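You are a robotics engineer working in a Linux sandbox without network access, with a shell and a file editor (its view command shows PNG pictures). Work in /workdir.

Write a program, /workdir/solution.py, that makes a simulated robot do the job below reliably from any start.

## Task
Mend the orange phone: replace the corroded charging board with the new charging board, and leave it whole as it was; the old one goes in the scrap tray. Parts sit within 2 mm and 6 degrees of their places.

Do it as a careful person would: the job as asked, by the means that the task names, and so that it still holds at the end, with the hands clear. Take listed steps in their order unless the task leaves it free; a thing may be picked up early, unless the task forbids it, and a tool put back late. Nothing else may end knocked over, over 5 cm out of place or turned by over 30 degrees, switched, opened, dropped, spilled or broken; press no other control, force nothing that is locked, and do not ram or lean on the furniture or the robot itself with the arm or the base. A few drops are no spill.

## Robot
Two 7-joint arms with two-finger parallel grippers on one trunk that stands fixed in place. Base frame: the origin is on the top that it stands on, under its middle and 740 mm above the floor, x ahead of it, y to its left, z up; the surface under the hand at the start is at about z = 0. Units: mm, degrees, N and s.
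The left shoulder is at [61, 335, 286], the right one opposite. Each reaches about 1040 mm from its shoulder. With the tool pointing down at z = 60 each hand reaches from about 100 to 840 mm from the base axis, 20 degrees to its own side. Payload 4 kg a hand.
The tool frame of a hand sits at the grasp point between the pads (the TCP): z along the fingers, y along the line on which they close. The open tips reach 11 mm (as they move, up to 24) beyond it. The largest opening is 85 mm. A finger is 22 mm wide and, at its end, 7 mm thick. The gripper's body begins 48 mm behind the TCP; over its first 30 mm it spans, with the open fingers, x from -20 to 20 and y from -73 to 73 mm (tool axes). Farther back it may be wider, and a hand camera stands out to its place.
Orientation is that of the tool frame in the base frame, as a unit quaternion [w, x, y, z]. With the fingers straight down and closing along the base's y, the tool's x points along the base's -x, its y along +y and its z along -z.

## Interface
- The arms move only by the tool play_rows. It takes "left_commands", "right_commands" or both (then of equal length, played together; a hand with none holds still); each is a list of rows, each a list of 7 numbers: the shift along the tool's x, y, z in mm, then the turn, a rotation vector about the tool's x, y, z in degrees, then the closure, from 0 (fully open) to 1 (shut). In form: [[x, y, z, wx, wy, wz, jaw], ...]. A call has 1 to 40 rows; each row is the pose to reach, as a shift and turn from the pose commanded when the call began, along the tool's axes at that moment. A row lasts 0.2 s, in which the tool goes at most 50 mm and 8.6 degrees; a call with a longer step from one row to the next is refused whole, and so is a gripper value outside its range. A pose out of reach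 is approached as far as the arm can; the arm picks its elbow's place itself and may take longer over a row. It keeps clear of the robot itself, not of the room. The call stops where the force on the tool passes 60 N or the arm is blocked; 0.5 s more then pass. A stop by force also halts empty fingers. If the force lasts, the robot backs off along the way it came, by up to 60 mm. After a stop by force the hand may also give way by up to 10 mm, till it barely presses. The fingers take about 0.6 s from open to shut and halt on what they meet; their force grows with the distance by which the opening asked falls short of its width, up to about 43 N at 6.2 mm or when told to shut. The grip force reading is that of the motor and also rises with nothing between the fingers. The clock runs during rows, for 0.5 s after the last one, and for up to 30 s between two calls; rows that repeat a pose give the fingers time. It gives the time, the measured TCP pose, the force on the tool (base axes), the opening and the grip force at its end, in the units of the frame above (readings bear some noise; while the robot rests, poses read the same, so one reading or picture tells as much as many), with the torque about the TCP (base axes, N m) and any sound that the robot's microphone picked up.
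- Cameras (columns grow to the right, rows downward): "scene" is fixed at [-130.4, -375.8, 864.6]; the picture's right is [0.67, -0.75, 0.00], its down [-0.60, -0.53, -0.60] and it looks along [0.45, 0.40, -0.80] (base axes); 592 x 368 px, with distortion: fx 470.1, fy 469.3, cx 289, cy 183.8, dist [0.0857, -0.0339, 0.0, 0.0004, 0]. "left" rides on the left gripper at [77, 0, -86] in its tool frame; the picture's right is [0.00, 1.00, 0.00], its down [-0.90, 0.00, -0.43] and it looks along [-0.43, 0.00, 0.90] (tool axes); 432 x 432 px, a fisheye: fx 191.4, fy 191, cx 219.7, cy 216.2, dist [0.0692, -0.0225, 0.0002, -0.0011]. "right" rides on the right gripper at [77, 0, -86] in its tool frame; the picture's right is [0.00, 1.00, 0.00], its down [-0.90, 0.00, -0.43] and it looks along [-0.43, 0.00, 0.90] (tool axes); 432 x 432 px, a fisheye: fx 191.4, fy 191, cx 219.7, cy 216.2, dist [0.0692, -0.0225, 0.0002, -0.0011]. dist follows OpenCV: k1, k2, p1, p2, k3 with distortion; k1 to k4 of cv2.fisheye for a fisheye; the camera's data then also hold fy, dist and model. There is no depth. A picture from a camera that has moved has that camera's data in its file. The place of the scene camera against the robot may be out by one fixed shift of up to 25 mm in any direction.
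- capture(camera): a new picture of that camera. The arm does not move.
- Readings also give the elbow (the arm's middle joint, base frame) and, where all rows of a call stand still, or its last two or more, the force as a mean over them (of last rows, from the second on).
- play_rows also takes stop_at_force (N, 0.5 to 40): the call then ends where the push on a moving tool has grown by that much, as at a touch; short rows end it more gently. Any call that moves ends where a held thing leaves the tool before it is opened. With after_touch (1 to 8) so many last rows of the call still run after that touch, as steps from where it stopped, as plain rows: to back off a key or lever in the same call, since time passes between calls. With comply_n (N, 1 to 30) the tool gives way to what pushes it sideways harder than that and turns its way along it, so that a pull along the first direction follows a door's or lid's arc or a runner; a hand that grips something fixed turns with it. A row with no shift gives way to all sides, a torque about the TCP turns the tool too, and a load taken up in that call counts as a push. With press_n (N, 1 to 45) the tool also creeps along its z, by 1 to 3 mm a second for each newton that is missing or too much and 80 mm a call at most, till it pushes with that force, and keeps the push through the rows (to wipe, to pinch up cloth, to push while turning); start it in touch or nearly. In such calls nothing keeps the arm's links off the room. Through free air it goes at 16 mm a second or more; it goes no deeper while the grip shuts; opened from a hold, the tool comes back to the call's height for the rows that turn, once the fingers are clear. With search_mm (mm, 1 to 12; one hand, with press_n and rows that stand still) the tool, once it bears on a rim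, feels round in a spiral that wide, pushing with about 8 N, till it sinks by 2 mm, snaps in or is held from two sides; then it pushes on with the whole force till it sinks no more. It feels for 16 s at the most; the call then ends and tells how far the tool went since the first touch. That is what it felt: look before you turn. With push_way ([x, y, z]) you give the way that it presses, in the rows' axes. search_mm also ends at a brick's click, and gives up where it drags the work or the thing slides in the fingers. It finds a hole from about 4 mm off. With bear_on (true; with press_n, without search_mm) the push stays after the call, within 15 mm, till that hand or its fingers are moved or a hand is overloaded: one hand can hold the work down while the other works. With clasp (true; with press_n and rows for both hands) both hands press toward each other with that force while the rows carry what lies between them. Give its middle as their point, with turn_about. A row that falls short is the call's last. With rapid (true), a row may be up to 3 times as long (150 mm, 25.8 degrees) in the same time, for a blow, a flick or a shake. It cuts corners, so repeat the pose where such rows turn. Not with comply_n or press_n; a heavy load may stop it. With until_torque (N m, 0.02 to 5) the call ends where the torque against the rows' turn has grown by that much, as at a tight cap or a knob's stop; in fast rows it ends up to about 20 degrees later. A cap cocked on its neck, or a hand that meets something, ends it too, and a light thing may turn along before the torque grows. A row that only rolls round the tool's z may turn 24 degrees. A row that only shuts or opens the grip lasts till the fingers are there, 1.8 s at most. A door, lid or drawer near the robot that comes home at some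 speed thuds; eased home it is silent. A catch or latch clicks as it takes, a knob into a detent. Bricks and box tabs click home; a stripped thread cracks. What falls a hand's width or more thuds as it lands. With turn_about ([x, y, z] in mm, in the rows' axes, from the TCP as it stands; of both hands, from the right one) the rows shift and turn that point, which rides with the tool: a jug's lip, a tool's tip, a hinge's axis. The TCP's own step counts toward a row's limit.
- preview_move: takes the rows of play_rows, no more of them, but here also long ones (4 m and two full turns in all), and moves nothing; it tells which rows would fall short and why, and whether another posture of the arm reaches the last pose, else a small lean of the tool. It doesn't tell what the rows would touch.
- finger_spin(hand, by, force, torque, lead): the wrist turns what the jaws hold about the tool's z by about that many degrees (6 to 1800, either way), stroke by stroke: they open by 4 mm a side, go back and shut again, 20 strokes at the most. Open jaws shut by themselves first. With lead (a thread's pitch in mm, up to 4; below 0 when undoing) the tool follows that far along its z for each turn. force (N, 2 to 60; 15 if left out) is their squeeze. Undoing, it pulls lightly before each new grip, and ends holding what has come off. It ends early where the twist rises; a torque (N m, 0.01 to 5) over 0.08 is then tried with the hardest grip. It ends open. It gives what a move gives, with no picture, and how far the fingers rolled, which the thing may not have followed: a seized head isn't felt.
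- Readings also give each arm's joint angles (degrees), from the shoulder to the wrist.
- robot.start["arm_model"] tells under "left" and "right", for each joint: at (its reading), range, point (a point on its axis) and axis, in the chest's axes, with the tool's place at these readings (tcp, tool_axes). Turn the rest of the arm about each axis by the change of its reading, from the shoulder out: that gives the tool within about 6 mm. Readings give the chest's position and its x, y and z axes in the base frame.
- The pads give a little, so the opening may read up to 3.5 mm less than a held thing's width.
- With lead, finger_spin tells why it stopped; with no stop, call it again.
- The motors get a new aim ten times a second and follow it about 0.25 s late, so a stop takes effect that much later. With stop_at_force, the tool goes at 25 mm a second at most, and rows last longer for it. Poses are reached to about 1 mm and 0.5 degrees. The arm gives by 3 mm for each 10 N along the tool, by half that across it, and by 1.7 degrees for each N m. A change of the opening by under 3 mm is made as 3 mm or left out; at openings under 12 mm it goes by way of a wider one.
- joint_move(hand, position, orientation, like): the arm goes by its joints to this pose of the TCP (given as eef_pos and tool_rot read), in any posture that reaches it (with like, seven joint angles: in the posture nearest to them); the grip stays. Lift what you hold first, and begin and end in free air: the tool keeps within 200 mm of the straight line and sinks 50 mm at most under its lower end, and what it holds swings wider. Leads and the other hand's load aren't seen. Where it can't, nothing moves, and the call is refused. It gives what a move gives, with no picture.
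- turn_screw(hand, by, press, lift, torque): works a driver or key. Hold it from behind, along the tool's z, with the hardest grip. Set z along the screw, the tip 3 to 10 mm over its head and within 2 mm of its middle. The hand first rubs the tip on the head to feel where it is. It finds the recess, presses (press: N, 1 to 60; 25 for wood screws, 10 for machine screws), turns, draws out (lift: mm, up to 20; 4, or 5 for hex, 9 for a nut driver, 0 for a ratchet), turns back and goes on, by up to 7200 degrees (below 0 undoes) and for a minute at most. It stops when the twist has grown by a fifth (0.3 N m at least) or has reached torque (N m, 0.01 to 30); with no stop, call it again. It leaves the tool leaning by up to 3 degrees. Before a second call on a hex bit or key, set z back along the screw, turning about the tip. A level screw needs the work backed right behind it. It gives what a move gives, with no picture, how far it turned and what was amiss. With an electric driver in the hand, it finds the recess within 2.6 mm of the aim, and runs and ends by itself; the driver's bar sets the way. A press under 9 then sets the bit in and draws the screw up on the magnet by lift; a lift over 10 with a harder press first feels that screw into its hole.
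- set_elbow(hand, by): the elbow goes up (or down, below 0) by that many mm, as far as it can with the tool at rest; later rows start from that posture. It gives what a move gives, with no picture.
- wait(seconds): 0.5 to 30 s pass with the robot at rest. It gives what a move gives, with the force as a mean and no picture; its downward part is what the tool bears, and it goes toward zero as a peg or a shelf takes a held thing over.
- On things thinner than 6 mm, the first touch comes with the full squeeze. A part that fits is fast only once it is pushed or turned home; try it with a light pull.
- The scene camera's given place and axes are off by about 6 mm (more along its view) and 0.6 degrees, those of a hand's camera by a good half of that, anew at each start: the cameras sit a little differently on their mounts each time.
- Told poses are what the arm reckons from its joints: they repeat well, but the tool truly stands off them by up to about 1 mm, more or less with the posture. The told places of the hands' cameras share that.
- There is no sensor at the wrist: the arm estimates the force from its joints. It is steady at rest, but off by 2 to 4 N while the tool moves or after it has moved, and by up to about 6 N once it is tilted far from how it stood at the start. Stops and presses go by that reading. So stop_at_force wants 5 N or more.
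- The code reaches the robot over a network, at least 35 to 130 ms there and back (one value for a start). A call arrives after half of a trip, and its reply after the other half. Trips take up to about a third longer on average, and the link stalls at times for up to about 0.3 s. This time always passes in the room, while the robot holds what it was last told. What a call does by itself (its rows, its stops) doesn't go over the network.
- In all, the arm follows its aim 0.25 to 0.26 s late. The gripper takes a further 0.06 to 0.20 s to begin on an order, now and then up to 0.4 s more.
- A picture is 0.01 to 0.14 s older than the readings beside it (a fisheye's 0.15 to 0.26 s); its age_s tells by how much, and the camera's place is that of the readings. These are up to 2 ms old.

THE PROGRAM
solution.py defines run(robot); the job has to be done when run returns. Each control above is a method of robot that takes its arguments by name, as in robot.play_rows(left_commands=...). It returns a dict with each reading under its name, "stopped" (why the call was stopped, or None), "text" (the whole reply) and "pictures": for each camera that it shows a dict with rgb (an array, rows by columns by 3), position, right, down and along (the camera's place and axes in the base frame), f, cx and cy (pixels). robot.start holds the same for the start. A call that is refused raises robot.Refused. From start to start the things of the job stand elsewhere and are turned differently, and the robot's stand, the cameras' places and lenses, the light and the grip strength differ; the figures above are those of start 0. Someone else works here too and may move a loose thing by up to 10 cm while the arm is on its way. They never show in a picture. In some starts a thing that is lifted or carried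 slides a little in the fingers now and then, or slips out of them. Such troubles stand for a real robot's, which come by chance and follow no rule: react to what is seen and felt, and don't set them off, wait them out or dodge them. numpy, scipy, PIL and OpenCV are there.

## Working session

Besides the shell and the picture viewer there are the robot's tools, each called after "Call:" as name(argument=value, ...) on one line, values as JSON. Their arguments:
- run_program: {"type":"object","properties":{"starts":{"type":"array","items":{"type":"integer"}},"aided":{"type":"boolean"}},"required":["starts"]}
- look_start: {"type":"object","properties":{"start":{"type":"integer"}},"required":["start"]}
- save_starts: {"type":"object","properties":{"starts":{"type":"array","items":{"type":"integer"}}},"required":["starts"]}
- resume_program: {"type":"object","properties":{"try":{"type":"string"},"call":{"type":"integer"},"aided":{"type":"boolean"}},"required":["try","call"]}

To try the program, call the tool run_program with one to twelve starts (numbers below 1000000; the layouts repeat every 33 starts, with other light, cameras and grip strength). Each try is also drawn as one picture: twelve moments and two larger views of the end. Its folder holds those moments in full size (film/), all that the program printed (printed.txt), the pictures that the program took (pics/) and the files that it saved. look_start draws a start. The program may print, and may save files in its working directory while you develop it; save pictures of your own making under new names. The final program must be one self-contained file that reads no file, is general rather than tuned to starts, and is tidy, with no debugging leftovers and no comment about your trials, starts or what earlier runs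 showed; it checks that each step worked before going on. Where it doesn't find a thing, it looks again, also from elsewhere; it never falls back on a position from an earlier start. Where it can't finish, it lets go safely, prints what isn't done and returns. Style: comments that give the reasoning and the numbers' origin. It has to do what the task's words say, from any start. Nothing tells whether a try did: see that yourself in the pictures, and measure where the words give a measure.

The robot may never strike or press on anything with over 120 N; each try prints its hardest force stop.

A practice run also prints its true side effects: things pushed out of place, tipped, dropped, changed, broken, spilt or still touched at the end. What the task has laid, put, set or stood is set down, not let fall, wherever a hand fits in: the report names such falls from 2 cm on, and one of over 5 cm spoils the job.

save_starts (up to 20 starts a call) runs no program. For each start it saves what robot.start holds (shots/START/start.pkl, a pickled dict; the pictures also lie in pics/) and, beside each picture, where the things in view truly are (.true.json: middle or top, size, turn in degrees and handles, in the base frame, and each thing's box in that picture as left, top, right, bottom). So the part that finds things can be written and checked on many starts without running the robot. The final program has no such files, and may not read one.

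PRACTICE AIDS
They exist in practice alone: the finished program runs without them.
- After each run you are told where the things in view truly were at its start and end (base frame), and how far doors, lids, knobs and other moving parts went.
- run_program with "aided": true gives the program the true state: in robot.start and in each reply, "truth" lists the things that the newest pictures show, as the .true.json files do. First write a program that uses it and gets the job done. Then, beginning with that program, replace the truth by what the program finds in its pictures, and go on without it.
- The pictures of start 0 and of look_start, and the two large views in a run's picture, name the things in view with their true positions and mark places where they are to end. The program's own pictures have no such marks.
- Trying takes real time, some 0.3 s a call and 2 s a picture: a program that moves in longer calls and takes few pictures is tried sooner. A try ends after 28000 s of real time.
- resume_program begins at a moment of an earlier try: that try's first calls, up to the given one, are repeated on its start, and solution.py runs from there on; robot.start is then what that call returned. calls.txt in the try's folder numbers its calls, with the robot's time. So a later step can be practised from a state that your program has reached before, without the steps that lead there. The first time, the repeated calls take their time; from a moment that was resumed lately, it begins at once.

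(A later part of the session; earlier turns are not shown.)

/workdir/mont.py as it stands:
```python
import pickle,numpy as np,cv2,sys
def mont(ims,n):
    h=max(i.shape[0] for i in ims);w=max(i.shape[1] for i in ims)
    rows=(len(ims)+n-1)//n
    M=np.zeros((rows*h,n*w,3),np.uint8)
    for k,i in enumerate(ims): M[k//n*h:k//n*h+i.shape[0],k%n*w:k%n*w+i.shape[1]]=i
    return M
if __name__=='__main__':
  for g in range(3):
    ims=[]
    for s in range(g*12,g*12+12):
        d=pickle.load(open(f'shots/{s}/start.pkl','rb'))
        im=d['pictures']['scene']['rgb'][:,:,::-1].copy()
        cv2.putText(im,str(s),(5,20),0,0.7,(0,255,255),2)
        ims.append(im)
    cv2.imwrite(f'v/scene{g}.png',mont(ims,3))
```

```bash
cd /workdir && ls && cat lib2.py && cat e9.py && cat cam.py && cat show.py last.sh
```

```text
cam.py
e1.py
e2.py
e3.py
e4.py
e5.py
e6.py
e7.py
e8.py
e9.py
kin.py
last.sh
lib.py
lib2.py
mont.py
pics
runs
shots
show.py
solution.py
start0
tab.py
v
import numpy as np, cv2, pickle
from scipy.spatial.transform import Rotation as Rot
def spin(deg): return Rot.from_euler('z',deg,degrees=True).as_matrix()
def down(yaw=0): return spin(yaw)@np.diag([1.,-1,-1])
def tip(w): return 24.1-57.15+np.sqrt(57.15**2-max(0,w/2-5)**2)+0.3*min(1,w/46)
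class Arm:
    def __init__(s,robot,side):
        s.robot=robot; s.side=side; s.read(robot.start); s.jaw=0. if s.width>80 else 1.
    def read(s,r):
        s.r=r; n=s.side; w,x,y,z=r[n+'_tool_rot']
        s.pos=np.array(r[n+'_eef_pos'],float); s.R=Rot.from_quat([x,y,z,w]).as_matrix()
        s.force=np.array(r[n+'_force']); s.width=r[n+'_grip_width']
        if 'heard' in r['text']: print('HEARD',r.get('heard'),r['clock'])
        return r
    def play(s,steps,**kw):
        rows=[[*map(float,s.R.T@d),*map(float,s.R.T@w),s.jaw] for d,w in steps]
        r=s.read(s.robot.play_rows(**{s.side+'_commands':rows},**kw))
        if r['stopped'] and 'as much as was asked' not in r['stopped']: print('STOP',r['stopped'])
        return r
    def err(s,p,R): return np.asarray(p,float)-s.pos, Rot.from_matrix(R@s.R.T).as_rotvec(degrees=True)
    def move(s,p,yaw=0,step=40,R=None):
        R=down(yaw) if R is None else R
        for _ in range(3):
            d,w=s.err(p,R); n=max(1,int(np.ceil(max(np.linalg.norm(d)/step,np.linalg.norm(w)/8))))
            r=s.play([(d*k/n,w*k/n) for k in [*range(1,n+1),n]])
            d,w=s.err(p,R)
            if r['stopped'] or (np.linalg.norm(d)<2 and np.linalg.norm(w)<1): return r
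        print('SHORT',p,s.pos,r['text'][-300:])
    def settle(s,p,yaw=0,tol=0.35,tolz=0.6):
        for i in range(15):
            d,w=s.err(p,down(yaw)); turn=abs(w[2])>0.3 or np.hypot(*w[:2])>0.55
            SET.append((i,s.side,*d,*w))
            if np.hypot(*d[:2])<tol and abs(d[2])<tolz and not turn: break
            g=[0.7,0.5,0.4][min(i,2)]
            w=g*w*turn
            s.play([(g*d+[0,0,2.2],w+np.array([0,0,1.2])*turn),(g*d,w),(g*d,w)])
        s.its=i; return i
    def open(s,w):
        s.jaw=float(np.clip(1-w/85,0,1)); z=np.zeros(3); return s.play([(z,z)]*2)
    def grip(s,w):
        z=np.zeros(3); ws=list(np.arange(w-3,s.width-2.9,3.3)[::-1])
        for v in ws:
            s.open(v)
    def shift(s,d,step=10,**kw):
        d=np.asarray(d,float); n=int(np.ceil(np.linalg.norm(d)/step)); return s.play([(d*k/n,np.zeros(3)) for k in range(1,n+1)],**kw)
    def touch(s,depth,f=5,step=1): return bool(s.shift([0,0,-depth],step,stop_at_force=f)['stopped'])
    def jm(s,p,yaw,like):
        x,y,z,w=Rot.from_matrix(down(yaw)).as_quat()
        s.read(s.robot.joint_move(hand=s.side,position=[float(v) for v in p],orientation=[w,x,y,z],like=like))
    def park(s):
        k=1 if s.side=='left' else -1; s.jm([380,330*k,330],-90*k,[0,0,0,100,0,80,90])
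    def enter(s):
        k=1 if s.side=='left' else -1; s.jm([220,60*k,250],0,[60,10,0,110,0,60,-60])
    def snap(s,name=None):
        r=s.robot.capture(camera=s.side); p=r['pictures'][s.side]
        if name: pickle.dump({'pic':p,'pos':s.pos,'R':s.R,'truth':r.get('truth'),'w':s.width},open(f'{name}.pkl','wb'))
        return p
    def say(s,t=''): print(t,s.pos,'F',s.force,'w',s.width,'its',getattr(s,'its',None))
SET=[]
def done(): pickle.dump(SET,open('SET.pkl','wb')); print('\n'*3000)
def truth(A,name,n=0):
    for cam in (A.side,'scene'):
        for t in A.robot.capture(camera=cam)['truth']:
            if t['name']==name and 'centre' in t: return np.array(t['centre']),t['yaw']+90
def take(A,p,w,name,yaw=0,pull=18,view=True):
    if view: A.move(p+np.array([0,0,25])-spin(yaw)@[25,0,0],yaw); A.snap(name+'_view')
    A.move(np.add(p,[0,0,12]),yaw); A.open(w+7); A.move(p,yaw,step=8); A.settle(p,yaw); A.grip(w) if w<50 else A.open(0); A.say(name+' grip')
    A.snap(name+'_grip')
    A.shift([0,0,pull],3); A.say('lifted'); A.snap(name+'_held')
def put(A,p,w,name,yaw=0):
    A.move([p[0],p[1],A.pos[2]],yaw); A.move(np.add(p,[0,0,5]),yaw,step=10); A.snap(name+'_over'); A.touch(12); A.say('put'); q=A.pos.copy(); A.open(w+7); A.move([p[0],p[1],75],yaw); return q
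def fit(A,p,w,name):
    A.move([p[0],p[1],A.pos[2]]); A.move(p,step=10); A.settle(p); A.snap(name+'_hover'); A.touch(14); A.say(name+' in'); A.snap(name+'_in')
def calib(A,c):
    for k,(d,yaw) in enumerate([([-50,0,80],0),([0,0,75],0),([-20,-35,80],50),([-20,35,80],-50)]):
        A.move(c+d,yaw); A.snap(f'{A.side}_cal{k}')
def run(robot):
    L=Arm(robot,'left'); R=Arm(robot,'right')
    T={t['name']:t for t in robot.start['truth'] if 'centre' in t}
    c=np.array(T['phone body']['centre'])*[1,1,0]
    for A,k in((L,1),(R,-1)): A.move([400,330*k,340],180); A.park()
    R.enter(); R.snap('right_high'); R.move(c+[-50,0,170]); R.snap('right_mid'); calib(R,c)
    take(R,c+[0,0,51],58,'cover',view=False); R.move(c+[-10,150,70]); qc=put(R,[55,165,23],58,'cover',90); R.move(c+[-10,150,75]); R.snap('rests')
    take(R,c+[-9,0,55],48,'coil'); qp=put(R,c+[-9,153,31],48,'coil')
    take(R,c+[-45,0,53.3],48,'speaker'); qs=put(R,c+[19,231,35],48,'speaker')
    R.move([220,-60,250]); R.park(); L.enter(); L.snap('left_high'); L.move(c+[-50,0,170]); L.snap('left_mid'); calib(L,c)
    L.move(c+[-60,0,70]); L.snap('old_view')
    L.open(50); L.move(c+[-45,0,57]); L.settle(c+[-45,0,57]); L.touch(12); L.say('lip'); L.grip(46)
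    if abs(L.width-46)>0.8: return done()
    L.shift([0,0,12],1,stop_at_force=8); L.say('lift'); L.shift([0,0,8]); L.snap('old_held'); L.move([150,-150,75]); L.snap('tray')
    p,_=truth(L,'scrap tray'); put(L,[p[0],p[1],26],46,'old'); L.open(85)
    L.move([120,-150,100]); L.snap('new_far')
    p,yaw=truth(L,'new charging board'); L.move([p[0],p[1],70],yaw); p,yaw=truth(L,'new charging board'); p=p*[1,1,0]+[0,0,31.5]+spin(yaw)@[4,0,0]
    take(L,p,46,'new',yaw,36); L.move([150,-120,68]); fit(L,c+[-45,0,59],46,'new'); L.open(53); L.shift([0,0,18]); L.move(c+[-60,0,70]); L.snap('new_done')
    L.move([220,60,250]); L.park(); R.enter(); R.move(c+[0,150,90])
    take(R,qs,48,'speaker2',pull=34); fit(R,c+[-45,0,61],48,'speaker'); R.open(55); R.shift([0,0,18]); R.move(c+[-60,0,70]); R.snap('speaker_done')
    take(R,qp,48,'coil2',pull=34); fit(R,c+[-9,0,60],48,'coil'); R.open(55); R.shift([0,0,18]); R.move(c+[-40,0,70]); R.snap('coil_done')
    R.open(85); R.move(c+[-10,150,75]); take(R,qc,58,'cover2',90,pull=45); R.move(c+[-10,150,70]); R.move(c+[0,0,68]); R.snap('cover_hover')
    if PROBE:
      for ax in range(2):
        for d in [-2.5,-1.8,-1.2,1.2,1.8,2.5]:
            q=c+[0,0,60.]; q[ax]+=d; R.move(q); R.settle(q); R.touch(14); R.say(f'ins {ax} {d}'); R.shift([0,0,61-R.pos[2]],3)
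    fit(R,c+[0,0,60],58,'cover')
    for k in range(6):
        R.shift([0,0,-2],1); R.say('press')
    R.shift([0,0,12],3,stop_at_force=5); R.say('pull'); R.open(70); R.move(c+[-40,0,75]); R.snap('cover_done'); R.move([220,-60,250])
    done()
PROBE=False
import numpy as np, cv2, pickle
def project(pic,P):
    P=np.asarray(P,float); d=P-pic['position']
    x,y,z=d@pic['right'],d@pic['down'],d@pic['along']; k=pic['dist']
    r=np.hypot(x,y)+1e-9
    if pic['model']=='fisheye':
        t=np.arctan2(r,z); s=t*(1+k[0]*t**2+k[1]*t**4+k[2]*t**6+k[3]*t**8)/r
        u,v=x*s,y*s
    else:
        a,b=x/z,y/z; r2=a*a+b*b; g=1+k[0]*r2+k[1]*r2**2+k[4]*r2**3
        u=a*g+2*k[2]*a*b+k[3]*(r2+2*a*a); v=b*g+k[2]*(r2+2*b*b)+2*k[3]*a*b
    return np.stack([pic['cx']+pic['f']*u,pic['cy']+pic['fy']*v],-1)
def ortho(pic,cx,cy,z,hx,hy,s,grid=10):
    # x up, y left
    xs=cx+hx-(np.arange(int(2*hx*s))+.5)/s; ys=cy+hy-(np.arange(int(2*hy*s))+.5)/s
    X,Y=np.meshgrid(xs,ys,indexing='ij'); uv=project(pic,np.stack([X,Y,np.full_like(X,z)],-1)).astype(np.float32)
    im=cv2.remap(np.ascontiguousarray(pic['rgb'][:,:,::-1]),uv[...,0],uv[...,1],cv2.INTER_CUBIC)
    if grid:
        for x in np.arange(np.ceil((cx-hx)/grid)*grid,cx+hx,grid):
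            r=int((cx+hx-x)*s); cv2.line(im,(0,r),(8,r),(0,255,255),1); cv2.putText(im,str(int(x)),(9,r+4),0,0.35,(0,255,255),1)
            for y in np.arange(np.ceil((cy-hy)/grid)*grid,cy+hy,grid):
                c=int((cy+hy-y)*s)
                if r<im.shape[0] and c<im.shape[1]: im[r,c]=(0,255,255)
        for y in np.arange(np.ceil((cy-hy)/grid)*grid,cy+hy,grid):
            c=int((cy+hy-y)*s); cv2.line(im,(c,0),(c,8),(0,255,255),1); cv2.putText(im,str(int(y)),(c-9,19),0,0.35,(0,255,255),1)
    return im
def load(f): return pickle.load(open(f,'rb'))
import pickle,sys,cv2,numpy as np,glob
from mont import mont
# show.py out ncols scale rot180 files...
out,n,sc,r=sys.argv[1],int(sys.argv[2]),float(sys.argv[3]),int(sys.argv[4])
ims=[]
for f in sys.argv[5:]:
    im=pickle.load(open(f,'rb'))['pic']['rgb'][:,:,::-1].copy() if f.endswith('pkl') else cv2.imread(f)
    if r: im=im[::-1,::-1].copy()
    im=cv2.resize(im,None,fx=sc,fy=sc,interpolation=cv2.INTER_CUBIC)
    cv2.putText(im,f.split('/')[-1][:-4],(3,14),0,0.5,(0,255,255),1)
    ims.append(im)
cv2.imwrite(out,mont(ims,n))
d=$(ls -d /workdir/runs/* | tail -1); grep -v '^$' $d/printed.txt | cut -c1-${1:-200}; tail -1 $d/calls.txt; echo $d
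```

```bash
cd /workdir && ls runs && ls runs/016_start1 runs/016_start1/* | head -120 && grep -v '^$' runs/016_start1/printed.txt | cut -c1-220 | head -150
```

```text
002_start1
004_start0
005_start0
006_start0
007_start0
008_start0
009_start0
010_start0
011_start0
012_start0
013_start0
014_start0
015_start0
016_start1
016_start10
016_start2
016_start21
016_start22
016_start3
016_start4
016_start5
runs/016_start1/SET.pkl
runs/016_start1/calls.txt
runs/016_start1/coil_grip.pkl
runs/016_start1/coil_held.pkl
runs/016_start1/coil_over.pkl
runs/016_start1/coil_view.pkl
runs/016_start1/cover_grip.pkl
runs/016_start1/cover_held.pkl
runs/016_start1/cover_over.pkl
runs/016_start1/film.png
runs/016_start1/left_cal0.pkl
runs/016_start1/left_cal1.pkl
runs/016_start1/left_cal2.pkl
runs/016_start1/left_cal3.pkl
runs/016_start1/left_high.pkl
runs/016_start1/left_mid.pkl
runs/016_start1/old_view.pkl
runs/016_start1/printed.txt
runs/016_start1/rests.pkl
runs/016_start1/right_cal0.pkl
runs/016_start1/right_cal1.pkl
runs/016_start1/right_cal2.pkl
runs/016_start1/right_cal3.pkl
runs/016_start1/right_high.pkl
runs/016_start1/right_mid.pkl
runs/016_start1/solution.py
runs/016_start1/speaker_grip.pkl
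runs/016_start1/speaker_held.pkl
runs/016_start1/speaker_over.pkl
runs/016_start1/speaker_view.pkl

runs/016_start1:
SET.pkl
calls.txt
coil_grip.pkl
coil_held.pkl
coil_over.pkl
coil_view.pkl
cover_grip.pkl
cover_held.pkl
cover_over.pkl
film
film.png
left_cal0.pkl
left_cal1.pkl
left_cal2.pkl
left_cal3.pkl
left_high.pkl
left_mid.pkl
old_view.pkl
pics
printed.txt
rests.pkl
right_cal0.pkl
right_cal1.pkl
right_cal2.pkl
right_cal3.pkl
right_high.pkl
right_mid.pkl
solution.py
speaker_grip.pkl
speaker_held.pkl
speaker_over.pkl
speaker_view.pkl

runs/016_start1/film:
00_0s.png
01_24s.png
02_39s.png
03_51s.png
04_66s.png
05_77s.png
06_87s.png
07_98s.png
08_111s.png
09_128s.png
10_142s.png
11_150s.png

runs/016_start1/pics:
000_left.json
000_left.png
000_right.json
000_right.png
000_scene.json
000_scene.png
009_right.json
009_right.png
011_right.json
011_right.png
013_right.json
013_right.png
015_right.json
015_right.png
018_right.json
018_right.png
020_right.json
020_right.png
026_right.json
026_right.png
029_right.json
029_right.png
034_right.json
034_right.png
040_right.json
040_right.png
042_right.json
042_right.png
055_right.json
055_right.png
057_right.json
057_right.png
061_right.json
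061_right.png
067_right.json
067_right.png
077_right.json
077_right.png
079_right.json
079_right.png
cover grip [187.1 -40.2  51.2] F [0.9 1.8 0.2] w 57.9 its 0
HEARD pop 51.1
lifted [187.6 -39.6  69.7] F [ 0.7  1.  -1. ] w 57.9 its 0
put [ 55.1 164.5  23.1] F [-0.5  1.8  0.7] w 57.9 its 0
coil grip [177.7 -40.   55.3] F [0.6 1.2 0.3] w 48.0 its 4
lifted [178.1 -39.6  72.9] F [-0.5  0.3 -2. ] w 48.0 its 4
put [178.4 113.   31.5] F [-1.5  1.9 -0.4] w 48.0 its 4
speaker grip [142.1 -39.9  53.5] F [0.2 1.1 0.1] w 48.0 its 1
lifted [142.3 -40.   72. ] F [ 0.9  1.6 -1.3] w 48.0 its 1
put [205.8 191.2  35. ] F [ 0.5  1.9 -0.1] w 48.0 its 1
lip [142.1 -40.2  50.2] F [-0.1  1.4  1.4] w 50.6 its 2
```

```bash
cd /workdir && cat mont.py && python show.py v/a.png 4 1.0 1 runs/016_start1/speaker_{view,grip,held,over}.pkl runs/016_start3/speaker_{view,grip,held,over}.pkl && for s in 2 3 4 5 10 21 22; do echo "== $s"; grep -v '^$' runs/016_start$s/printed.txt | cut -c1-160; done
```

```text
import pickle,numpy as np,cv2,sys
def mont(ims,n):
    h=max(i.shape[0] for i in ims);w=max(i.shape[1] for i in ims)
    rows=(len(ims)+n-1)//n
    M=np.zeros((rows*h,n*w,3),np.uint8)
    for k,i in enumerate(ims): M[k//n*h:k//n*h+i.shape[0],k%n*w:k%n*w+i.shape[1]]=i
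    return M
if __name__=='__main__':
  for g in range(3):
    ims=[]
    for s in range(g*12,g*12+12):
        d=pickle.load(open(f'shots/{s}/start.pkl','rb'))
        im=d['pictures']['scene']['rgb'][:,:,::-1].copy()
        cv2.putText(im,str(s),(5,20),0,0.7,(0,255,255),2)
        ims.append(im)
    cv2.imwrite(f'v/scene{g}.png',mont(ims,3))
== 2
cover grip [187.  -39.9  51. ] F [-1.1 -1.1 -0.2] w 58.0 its 0
HEARD pop 51.9
lifted [187.4 -39.8  69. ] F [-1.3 -1.3 -0.8] w 58.0 its 0
put [ 55.6 165.   22.9] F [-1.7 -0.2  1.4] w 58.0 its 0
coil grip [178.1 -40.2  54.7] F [-1.6  0.5 -0.7] w 48.0 its 1
lifted [177.5 -39.7  72.7] F [-0.6  0.  -2. ] w 48.0 its 1
put [177.9 112.8  31. ] F [-2.   0.5  2.8] w 48.0 its 1
speaker grip [141.7 -40.   53. ] F [-2.1  0.1  0.2] w 48.0 its 3
lifted [141.8 -39.6  71.7] F [-1.3  1.  -1.3] w 48.0 its 3
put [206.6 191.1  33.2] F [-1.5 -2.3  0.8] w 48.0 its 3
lip [142.3 -40.5  50.4] F [-1.5  1.1  0.1] w 50.5 its 2
lift [142.  -40.2  62.3] F [-2.   1.1 -1.5] w 46.0 its 2
STOP stopped in row 4 (left hand): the held thing left the tool; the commanded pose is now the measured one
put [ 236.6 -215.9   26. ] F [-0.2  0.8  1.9] w 42.8 its 2
new grip [ 115.8 -174.5   32.6] F [-2.1 -0.8 -0.1] w 43.5 its 0
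lifted [ 115.8 -175.    68. ] F [-0.3 -0.3 -1.6] w 43.2 its 0
new in [141.9 -40.8  51.5] F [-1.3 -0.8  0.8] w 43.2 its 2
speaker2 grip [206.5 190.8  33.1] F [-2.1  0.7  1.1] w 48.0 its 1
lifted [206.7 191.1  67.4] F [-0.4  0.6 -0.9] w 48.0 its 1
speaker in [142.  -40.3  51.8] F [-3.4 -0.9  1.5] w 48.0 its 3
coil2 grip [177.8 113.1  30.7] F [-1.7  0.9  1.1] w 48.0 its 3
lifted [177.8 112.5  64.7] F [-2.1  0.3  0.4] w 48.0 its 3
coil in [178.4 -40.3  54.7] F [-2.2  1.   3.2] w 48.0 its 10
cover2 grip [ 56. 165.  23.] F [-1.8  0.3  1.3] w 58.0 its 0
lifted [ 55.4 165.7  68.6] F [-1.8 -0.3 -0.1] w 58.0 its 0
cover in [187.2 -39.6  52.3] F [-1.8  0.1  1.7] w 58.0 its 1
press [187.2 -39.5  52.2] F [-2.3 -0.4  6. ] w 58.0 its 1
press [187.1 -39.5  52. ] F [-1.4 -0.7 11.5] w 58.0 its 1
HEARD snap 307.6
press [187.  -40.   51.1] F [-2.5 -2.2 12.8] w 58.0 its 1
press [187.  -40.1  51.1] F [-3.2 -2.9 19.4] w 58.0 its 1
press [187.  -40.   51.1] F [-3.4 -3.9 24.8] w 58.0 its 1
press [187.  -40.   51.1] F [-3.9 -4.6 30. ] w 58.0 its 1
pull [187.  -40.1  51.2] F [-1.6  0.6 -1.9] w 58.0 its 1
== 3
cover grip [187.  -40.7  50.6] F [ 0.2  0.6 -1. ] w 58.1 its 1
HEARD pop 43.0
lifted [187.1 -40.4  68.9] F [ 0.4 -0.9 -1.4] w 58.1 its 1
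put [ 55.1 165.7  22.5] F [ 0.6 -0.1 -0.7] w 58.1 its 1
coil grip [177.9 -40.   54.9] F [-0.3  0.8 -0.3] w 48.0 its 0
lifted [178.1 -39.9  73.3] F [-1.5 -1.2 -1.6] w 48.0 its 0
put [178.5 112.8  31. ] F [-1.3 -1.2 -0.7] w 48.0 its 0
speaker grip [142.2 -40.1  53.3] F [ 0.8 -1.  -1.3] w 48.0 its 3
lifted [142.2 -39.7  71.3] F [ 1.3  0.1 -1.4] w 48.0 its 3
put [206.3 191.   33.6] F [ 0.  -0.8 -0.3] w 48.0 its 3
lip [142.1 -39.9  50.3] F [0.2 0.9 2.1] w 50.4 its 3
lift [142.6 -40.   62.1] F [0.6 0.7 0.9] w 46.0 its 3
put [ 236.6 -214.9   25.7] F [-0.1  0.3  1.3] w 46.0 its 3
new grip [  79.8 -187.9   31.8] F [0.4 0.8 0.6] w 46.0 its 0
lifted [  79.3 -188.    68.4] F [-0.7  0.8  0.7] w 46.0 its 0
new in [142.1 -40.6  51.2] F [ 0.4 -0.6  1.7] w 46.0 its 5
speaker2 grip [206.5 191.2  33.7] F [-0.7 -0.4 -2.4] w 48.0 its 1
lifted [206.3 190.7  67.6] F [-0.9 -1.4 -0.7] w 48.0 its 1
speaker in [142.1 -40.2  53.6] F [-1.3  1.2 -0.6] w 48.0 its 2
coil2 grip [178.5 113.1  30.8] F [ 1.3 -1.6 -1.6] w 48.0 its 6
lifted [178.9 112.5  65.1] F [-1.8  0.7 -0.9] w 48.0 its 6
coil in [178.1 -40.   54.8] F [-1.5 -1.6 -2.1] w 48.0 its 3
cover2 grip [ 55.4 165.8  22.8] F [ 0.5 -1.1 -1.1] w 58.1 its 5
lifted [ 55.1 166.1  67.5] F [ 0.2 -0.3 -2. ] w 58.1 its 5
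cover in [187.5 -40.4  52.6] F [ 0.7  0.4 -2.1] w 58.1 its 1
press [187.6 -40.3  52.4] F [ 1.3 -0.7  2.6] w 58.1 its 1
press [187.7 -40.2  52.3] F [ 0.9 -1.6  7.9] w 58.1 its 1
HEARD snap 295.9
press [187.7 -40.5  51.1] F [ 0.8 -2.7 12.3] w 58.1 its 1
press [187.7 -40.5  51.1] F [ 1.3 -4.3 18.2] w 58.1 its 1
press [187.7 -40.5  51.1] F [ 1.  -5.2 23.2] w 58.1 its 1
press [187.7 -40.5  51.1] F [ 0.6 -6.1 28.5] w 58.1 its 1
pull [187.7 -40.5  51.1] F [ 3.  -1.1 -2.8] w 58.1 its 1
== 4
cover grip [186.8 -40.1  51.6] F [-0.2 -1.1  0.9] w 58.0 its 0
HEARD pop 50.3
lifted [186.7 -39.2  69.1] F [-0.5 -0.2 -1.2] w 58.0 its 0
put [ 55.2 164.8  23.6] F [ 0.6 -0.2  1.6] w 58.0 its 0
coil grip [178.2 -39.7  54.9] F [-0.7 -0.6  0.7] w 48.0 its 0
lifted [177.7 -39.   73.3] F [-0.1  0.2 -0.4] w 48.0 its 0
put [178.2 113.1  31. ] F [-0.6  1.6  2.1] w 48.0 its 0
speaker grip [142.  -39.8  53.5] F [-0.4 -1.4  0.1] w 48.0 its 1
lifted [142.5 -39.7  71.4] F [-0.4  0.3 -1.3] w 48.0 its 1
put [206.1 191.   33.9] F [-0.2 -0.8  1.9] w 48.0 its 1
lip [141.6 -39.4  50.5] F [-0.8 -1.   2.4] w 50.5 its 0
lift [142.  -39.9  62.1] F [-0.7  0.4 -0.3] w 45.9 its 0
put [ 236.9 -214.8   26.1] F [-0.3  0.5  2.1] w 45.9 its 0
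new grip [  86.4 -173.5   31.4] F [0.2 0.3 0. ] w 45.9 its 2
lifted [  86.3 -173.9   67.4] F [-0.7 -0.7  0.7] w 45.9 its 2
new in [142.2 -39.9  51.4] F [-1.1  0.4  3.6] w 45.9 its 1
speaker2 grip [205.9 191.   33.9] F [-1.4  0.   2. ] w 48.0 its 0
lifted [205.6 191.   68.2] F [-1.6 -0.5 -2.5] w 48.0 its 0
speaker in [141.9 -39.6  53.5] F [-1.   0.1  1.2] w 48.0 its 6
coil2 grip [178.1 113.1  31. ] F [-0.9  0.1 -0.4] w 48.0 its 2
lifted [178.3 113.5  65.4] F [ 0.3  0.9 -2.3] w 48.0 its 2
coil in [178.  -39.7  54.8] F [0.1 0.9 2.4] w 48.0 its 1
cover2 grip [ 55.2 165.2  23.5] F [0.8 0.2 1.3] w 58.0 its 0
lifted [ 55.2 165.4  69.4] F [-0.5 -0.1 -0.9] w 58.0 its 0
cover in [187.4 -39.9  53.1] F [ 0.  -0.7  1.1] w 58.0 its 5
press [187.1 -40.   52.9] F [ 1.3 -0.7  5.7] w 58.0 its 5
press [187.3 -39.7  52.8] F [-0.1 -1.7 11.2] w 58.0 its 5
press [187.4 -39.7  52.7] F [ 0.9 -2.4 15.9] w 58.0 its 5
HEARD snap 287.7
press [187.4 -40.1  51.8] F [ 0.7 -2.5 17.2] w 58.0 its 5
press [187.4 -40.1  51.8] F [ 0.  -3.1 23.4] w 58.0 its 5
press [187.4 -40.1  51.8] F [-0.3 -4.  28.6] w 58.0 its 5
pull [187.4 -40.1  51.8] F [ 2.3  1.6 -2.9] w 58.0 its 5
== 5
cover grip [187.1 -40.1  50.8] F [-2.8 -1.8  2.5] w 58.1 its 0
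HEARD pop 50.1
lifted [187.6 -39.7  68.7] F [-0.3 -0.4  1.4] w 58.1 its 0
put [ 55.4 165.   23. ] F [-0.6 -0.7  2.5] w 58.1 its 0
coil grip [178.1 -40.1  55.2] F [-1.2 -0.6  1.7] w 47.9 its 1
lifted [178.5 -39.9  73.6] F [-0.3 -0.8  0.6] w 47.9 its 1
put [178.6 112.8  31.4] F [-0.6 -1.5  2.1] w 47.9 its 1
speaker grip [142.1 -40.   53.2] F [-0.6 -0.6  1.1] w 47.9 its 1
lifted [141.3 -39.6  71.4] F [-0.5 -0.8  0.3] w 47.9 its 1
put [206.3 190.3  33.4] F [-0.7 -0.1  2.1] w 47.9 its 1
lip [142.1 -39.9  50.5] F [-1.2  2.1  0.7] w 50.4 its 1
lift [142.  -40.5  62.5] F [-1.8  0.8 -1.7] w 45.8 its 1
put [ 236.7 -214.8   25.4] F [ 0.1 -0.1 -0.3] w 45.8 its 1
SHORT [np.float64(59.0), np.float64(-208.0), 70] [  60.5 -205.9   70.8] ight_grip_width: 55.6
right_grip_force: 0.2
right_joint angles: [16.7, 1.5, 17.5, 100.9, -0.6, 78.0, 91.0]
right_elbow: [73.9, -332.0, 706.0]
left joints allow a turn about the tool's z of: [10.0, 0.0]
chest position: [-0.1, 0.0, 285.8]
chest axes: [[1.0, 0.0, 0.0], [0.0, 1.0, 0.0], [0.0, 0.0, 1.0]]
SHORT [  62.7820743  -209.30227262   43.5       ] [  58.  -207.4   46.4] ight_grip_width: 55.6
right_grip_force: 0.1
right_joint angles: [16.7, 1.5, 17.5, 100.8, -0.6, 78.0, 91.0]
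right_elbow: [73.9, -332.0, 706.0]
left joints allow a turn about the tool's z of: [10.0, 0.0]
chest position: [-0.1, 0.0, 285.8]
chest axes: [[1.0, 0.0, 0.0], [0.0, 1.0, 0.0], [0.0, 0.0, 1.0]]
new grip [  62.7 -209.4   31.8] F [-2.   0.5 -0.1] w 45.8 its 2
lifted [  62.5 -208.9   67.3] F [-0.8  1.6 -0.8] w 45.8 its 2
new in [142.  -40.4  51. ] F [-1.   0.6  0.6] w 45.8 its 1
speaker2 grip [206.2 190.6  33.4] F [-1.5 -0.4  0.2] w 47.9 its 7
lifted [206.5 190.4  67.3] F [-0.1  0.4  0.4] w 47.9 its 7
speaker in [142.  -39.5  53.1] F [-1.5 -0.3  2.5] w 47.9 its 0
coil2 grip [178.5 113.1  31.4] F [-0.1  0.1  2. ] w 47.9 its 1
lifted [178.7 113.2  65.7] F [-0.9 -0.3 -0.8] w 47.9 its 1
coil in [178.3 -39.8  55.3] F [-1.6  0.1  0.8] w 47.9 its 3
cover2 grip [ 55.5 165.2  22.9] F [-0.6  1.1  2.7] w 58.1 its 6
lifted [ 55.5 165.3  68.2] F [-0.6 -0.1  0.5] w 58.1 its 6
cover in [187.5 -39.5  52.5] F [-1.4 -0.8  1.8] w 58.1 its 3
press [187.6 -39.4  52.4] F [-1.7 -1.2  6.4] w 58.1 its 3
press [187.6 -39.4  52.3] F [-0.8 -1.4 11.3] w 58.1 its 3
HEARD snap 293.8
press [187.6 -39.9  51. ] F [-0.4 -2.7 15.8] w 58.1 its 3
press [187.6 -39.8  51. ] F [-0.9 -4.8 20.2] w 58.1 its 3
press [187.6 -39.8  51. ] F [-1.1 -5.9 25.6] w 58.1 its 3
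press [187.6 -39.8  51. ] F [-1.5 -6.6 30.7] w 58.1 its 3
pull [187.6 -39.8  51.1] F [ 0.8 -1.4 -0.9] w 58.1 its 3
== 10
cover grip [186.5  10.4  51.4] F [-1.6  2.8  3.9] w 58.0 its 1
HEARD pop 42.0
lifted [186.8  10.2  68.9] F [-0.8  1.   0.8] w 58.0 its 1
put [ 55.6 165.3  24. ] F [-0.2 -0.4  2.5] w 58.0 its 1
coil grip [177.7  10.2  54.7] F [1.2 0.  0.9] w 48.0 its 6
lifted [178.   10.1  73. ] F [ 0.1 -0.2  0.1] w 48.0 its 6
put [178.4 163.1  31. ] F [-0.4  0.1  1.8] w 48.0 its 6
speaker grip [142.    9.9  53. ] F [0.2 0.2 2.7] w 48.0 its 0
lifted [141.8  10.3  71.2] F [ 0.7 -0.8  0.9] w 48.0 its 0
put [205.8 241.   33.2] F [-0.5  0.1  3.4] w 48.0 its 0
lip [142.1  10.   50. ] F [-0.6  1.1 -0.9] w 50.5 its 8
lift [142.1   9.9  62. ] F [ 1.2 -0.2 -2.7] w 46.0 its 8
put [ 244.9 -115.1   25.1] F [ 1.3 -0.1 -1.9] w 46.0 its 8
new grip [  91.3 -158.1   31.3] F [ 1.  -1.7 -1.5] w 46.0 its 2
lifted [  91.1 -159.2   68.3] F [ 1.   0.4 -1.7] w 46.0 its 2
new in [142.1   9.7  50.9] F [ 2.   0.7 -0.1] w 46.0 its 0
speaker2 grip [205.7 240.8  33.4] F [0.2 0.5 1.1] w 48.0 its 3
lifted [206.3 240.9  67.9] F [ 2.2  0.  -1.4] w 48.0 its 3
speaker in [141.9  10.1  52.8] F [-0.6  0.3  3.3] w 48.0 its 0
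coil2 grip [178.1 163.   31.1] F [-0.1  0.1  0.9] w 48.0 its 4
lifted [178.5 162.8  65.1] F [ 0.5 -0.7  0.7] w 48.0 its 4
coil in [177.9  10.4  54.9] F [-0.5  0.   3.5] w 48.0 its 1
cover2 grip [ 55.6 165.6  24.4] F [ 0.  -0.9  1.2] w 58.0 its 1
lifted [ 55.1 165.4  69.2] F [ 0.5 -0.6 -0.1] w 58.0 its 1
cover in [187.2  10.4  53.9] F [ 0.3 -0.7  3.6] w 58.0 its 4
press [186.8  10.3  53.7] F [ 0.9 -1.   7. ] w 58.0 its 4
press [187.1  10.6  53.6] F [-0.8 -1.4 11.9] w 58.0 its 4
HEARD snap 297.4
press [187.4  10.5  52.6] F [ 1.5 -2.1 15.9] w 58.0 its 4
press [187.4  10.5  52.6] F [ 1.5 -2.8 20. ] w 58.0 its 4
press [187.4  10.5  52.6] F [ 1.1 -4.  24.9] w 58.0 its 4
press [187.4  10.5  52.5] F [ 0.8 -4.8 29.7] w 58.0 its 4
pull [187.4  10.5  52.6] F [3.1 1.5 0.5] w 58.0 its 4
== 21
cover grip [186.9 -39.6  51.5] F [-0.3  0.2 -0.1] w 58.0 its 3
HEARD pop 55.5
lifted [186.6 -40.2  69.3] F [-0.4  0.4 -0.9] w 58.0 its 3
put [ 55.3 165.5  23.3] F [-1.3 -0.5  0.7] w 58.0 its 3
coil grip [178.1 -39.9  55.5] F [-1.  -1.9  0.4] w 48.0 its 7
lifted [178.4 -39.8  73.2] F [-1.1 -0.7 -1. ] w 48.0 its 7
put [177.8 112.9  31.8] F [-1.4 -0.1  1. ] w 48.0 its 7
speaker grip [142.  -40.1  53.5] F [-1.8 -0.7  0.8] w 48.0 its 1
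lifted [142.4 -39.9  72.3] F [-1.2 -0.2 -0.3] w 48.0 its 1
put [205.9 190.9  33.9] F [-1.1 -1.2  1.6] w 48.0 its 1
lip [142.1 -40.2  50.3] F [-0.6 -0.5  0.9] w 50.4 its 0
lift [142.5 -40.3  62.4] F [ 0.1 -0.4 -1.3] w 46.0 its 0
put [ 237.2 -215.2   25.7] F [0.5 0.4 1.4] w 46.0 its 0
new grip [  39.8 -112.4   31.3] F [ 0.4 -0.1  0.1] w 46.0 its 0
lifted [  39.8 -112.3   67.3] F [ 0.  -0.7 -1.1] w 46.0 its 0
new in [141.8 -39.9  51.3] F [-0.4 -0.4  0.5] w 46.0 its 2
speaker2 grip [206.  191.   33.8] F [-0.1 -1.5  0.3] w 48.0 its 5
lifted [205.5 190.6  67.9] F [-0.4  0.1 -0.1] w 48.0 its 5
speaker in [141.7 -39.7  53.1] F [-1.   0.4  1.5] w 48.0 its 3
coil2 grip [177.4 113.1  32.3] F [-0.7 -0.3  0.6] w 48.0 its 2
lifted [177.7 112.7  65.6] F [-1.1 -0.5  0.4] w 48.0 its 2
coil in [177.5 -40.2  56. ] F [-0.8 -0.2  1.6] w 48.0 its 1
cover2 grip [ 55.2 165.6  23.5] F [-1.7 -0.6  1.1] w 58.0 its 0
lifted [ 55.6 165.5  69. ] F [-2.3 -0.2 -0.1] w 58.0 its 0
cover in [187.3 -39.6  52.5] F [-0.7 -0.3  1.2] w 58.0 its 2
press [187.3 -39.5  52.4] F [-1.2 -1.   5.9] w 58.0 its 2
press [187.3 -39.4  52.3] F [-1.6 -2.  11.5] w 58.0 its 2
press [187.3 -39.3  52.2] F [-1.9 -3.  16.6] w 58.0 its 2
HEARD snap 306.6
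press [186.9 -39.6  51.4] F [-2.4 -2.9 18.6] w 58.0 its 2
press [186.9 -39.6  51.4] F [-2.8 -4.  24.5] w 58.0 its 2
press [186.9 -39.6  51.4] F [-3.2 -4.8 29.7] w 58.0 its 2
pull [186.9 -39.6  51.5] F [-1.   0.6 -2.1] w 58.0 its 2
== 22
cover grip [187.1   9.6  50.9] F [ 0.2 -0.6  1.8] w 58.0 its 0
HEARD pop 39.8
lifted [187.3  10.5  69.5] F [0.4 1.8 0.7] w 58.0 its 0
put [ 55.2 165.3  22.5] F [-0.7  0.   1.6] w 58.0 its 0
coil grip [178.2  10.1  55.3] F [0.3 1.2 1.3] w 48.1 its 0
lifted [178.4  10.6  73. ] F [0.3 1.1 1.7] w 48.1 its 0
put [178.  163.1  31.7] F [0.9 0.3 1.7] w 48.1 its 0
speaker grip [142.1  10.1  53.1] F [0.9 1.1 2.2] w 48.1 its 0
lifted [142.6  10.3  71.9] F [ 0.3 -0.2 -0.2] w 48.1 its 0
put [205.6 241.3  33.5] F [-0.5  0.7  2.5] w 48.1 its 0
lip [141.8  10.8  49.8] F [-2.1 -0.5  2.1] w 50.4 its 5
lift [142.2   9.9  61.6] F [ 1.5 -2.2  0.4] w 46.1 its 5
put [ 213.3 -161.7   25. ] F [-0.3  2.3  1. ] w 46.1 its 5
new grip [  48.6 -120.6   31.9] F [-0.4  1.1 -0.1] w 46.1 its 1
lifted [  49.  -120.1   67.8] F [-0.2 -0.1  0. ] w 46.1 its 1
new in [141.8  10.   50.8] F [-0.3  0.6  2.6] w 46.1 its 6
speaker2 grip [205.6 241.1  33.7] F [0.9 1.1 2.1] w 48.1 its 3
lifted [205.6 241.6  67.6] F [ 1.2  1.1 -0.2] w 48.1 its 3
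speaker in [142.3  10.   53.4] F [-0.8  0.4  1.3] w 48.1 its 4
coil2 grip [178.  163.3  32.2] F [-1.4  2.1  2.3] w 48.1 its 2
lifted [178.2 163.5  65.7] F [-0.4 -0.3  1.1] w 48.1 its 2
coil in [177.9  10.   56.2] F [0.2 0.9 2.1] w 48.1 its 4
cover2 grip [ 55.  164.6  23. ] F [-0.3  0.1  2.1] w 58.0 its 1
lifted [ 55.1 165.   67.2] F [-0.5  1.7  0.3] w 58.0 its 1
cover in [186.6  10.   51.6] F [-0.4 -1.   2.8] w 58.0 its 1
press [186.6  10.2  51.5] F [-0.6 -1.8  7.2] w 58.0 its 1
press [186.5  10.3  51.4] F [-0.9 -2.8 12.1] w 58.0 its 1
press [186.7  10.3  51.3] F [-2.5 -2.7 16.7] w 58.0 its 1
HEARD snap 291.7
press [186.4   9.7  50.4] F [-1.5 -4.8 20.5] w 58.0 its 1
press [186.4   9.7  50.4] F [-1.8 -5.6 25.3] w 58.0 its 1
press [186.4   9.7  50.3] F [-2.1 -6.9 30. ] w 58.0 its 1
pull [186.4   9.7  50.4] F [-0.9 -1.2  0.2] w 58.0 its 1
```

View /workdir/v/a.png

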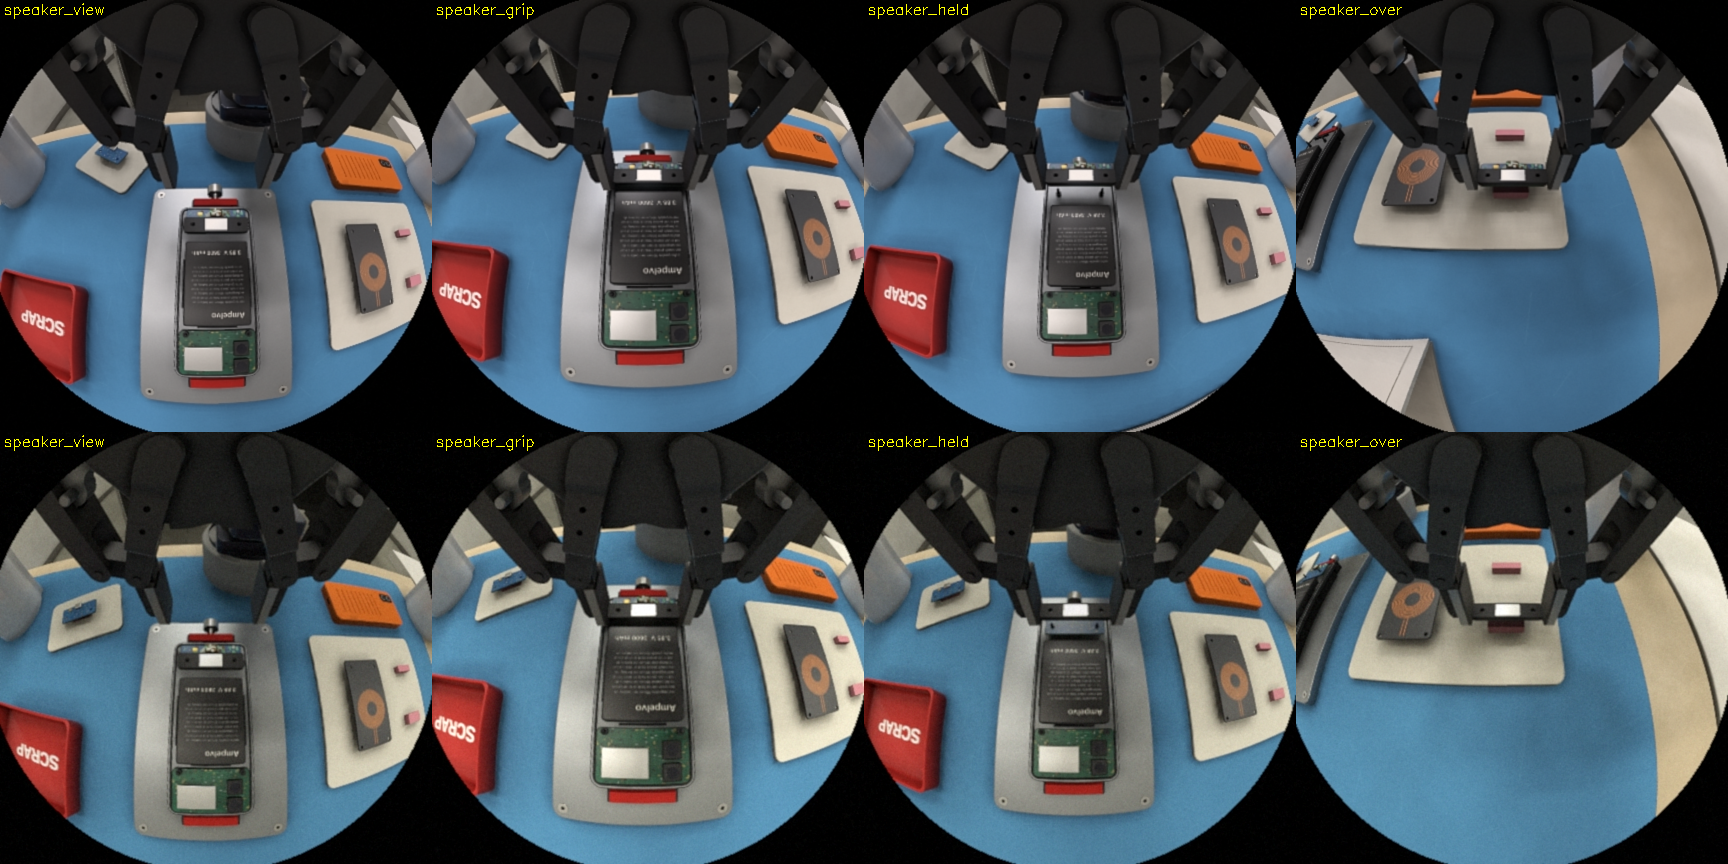

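```bash
cd /workdir && python show.py v/a.png 4 1.0 1 runs/016_start3/right_{high,mid,cal0,cal1,cal2,cal3}.pkl runs/016_start3/left_{cal0,cal1,cal2,cal3}.pkl runs/016_start3/{old_view,old_held}.pkl; nproc; free -g | head -2; python -c "import cv2,scipy,numpy;print(cv2.__version__,scipy.__version__,numpy.__version__)"
```

```text
2
               total        used        free      shared  buff/cache   available
Mem:               3           0           3           0           0           3
4.12.0 1.16.1 2.3.5
```

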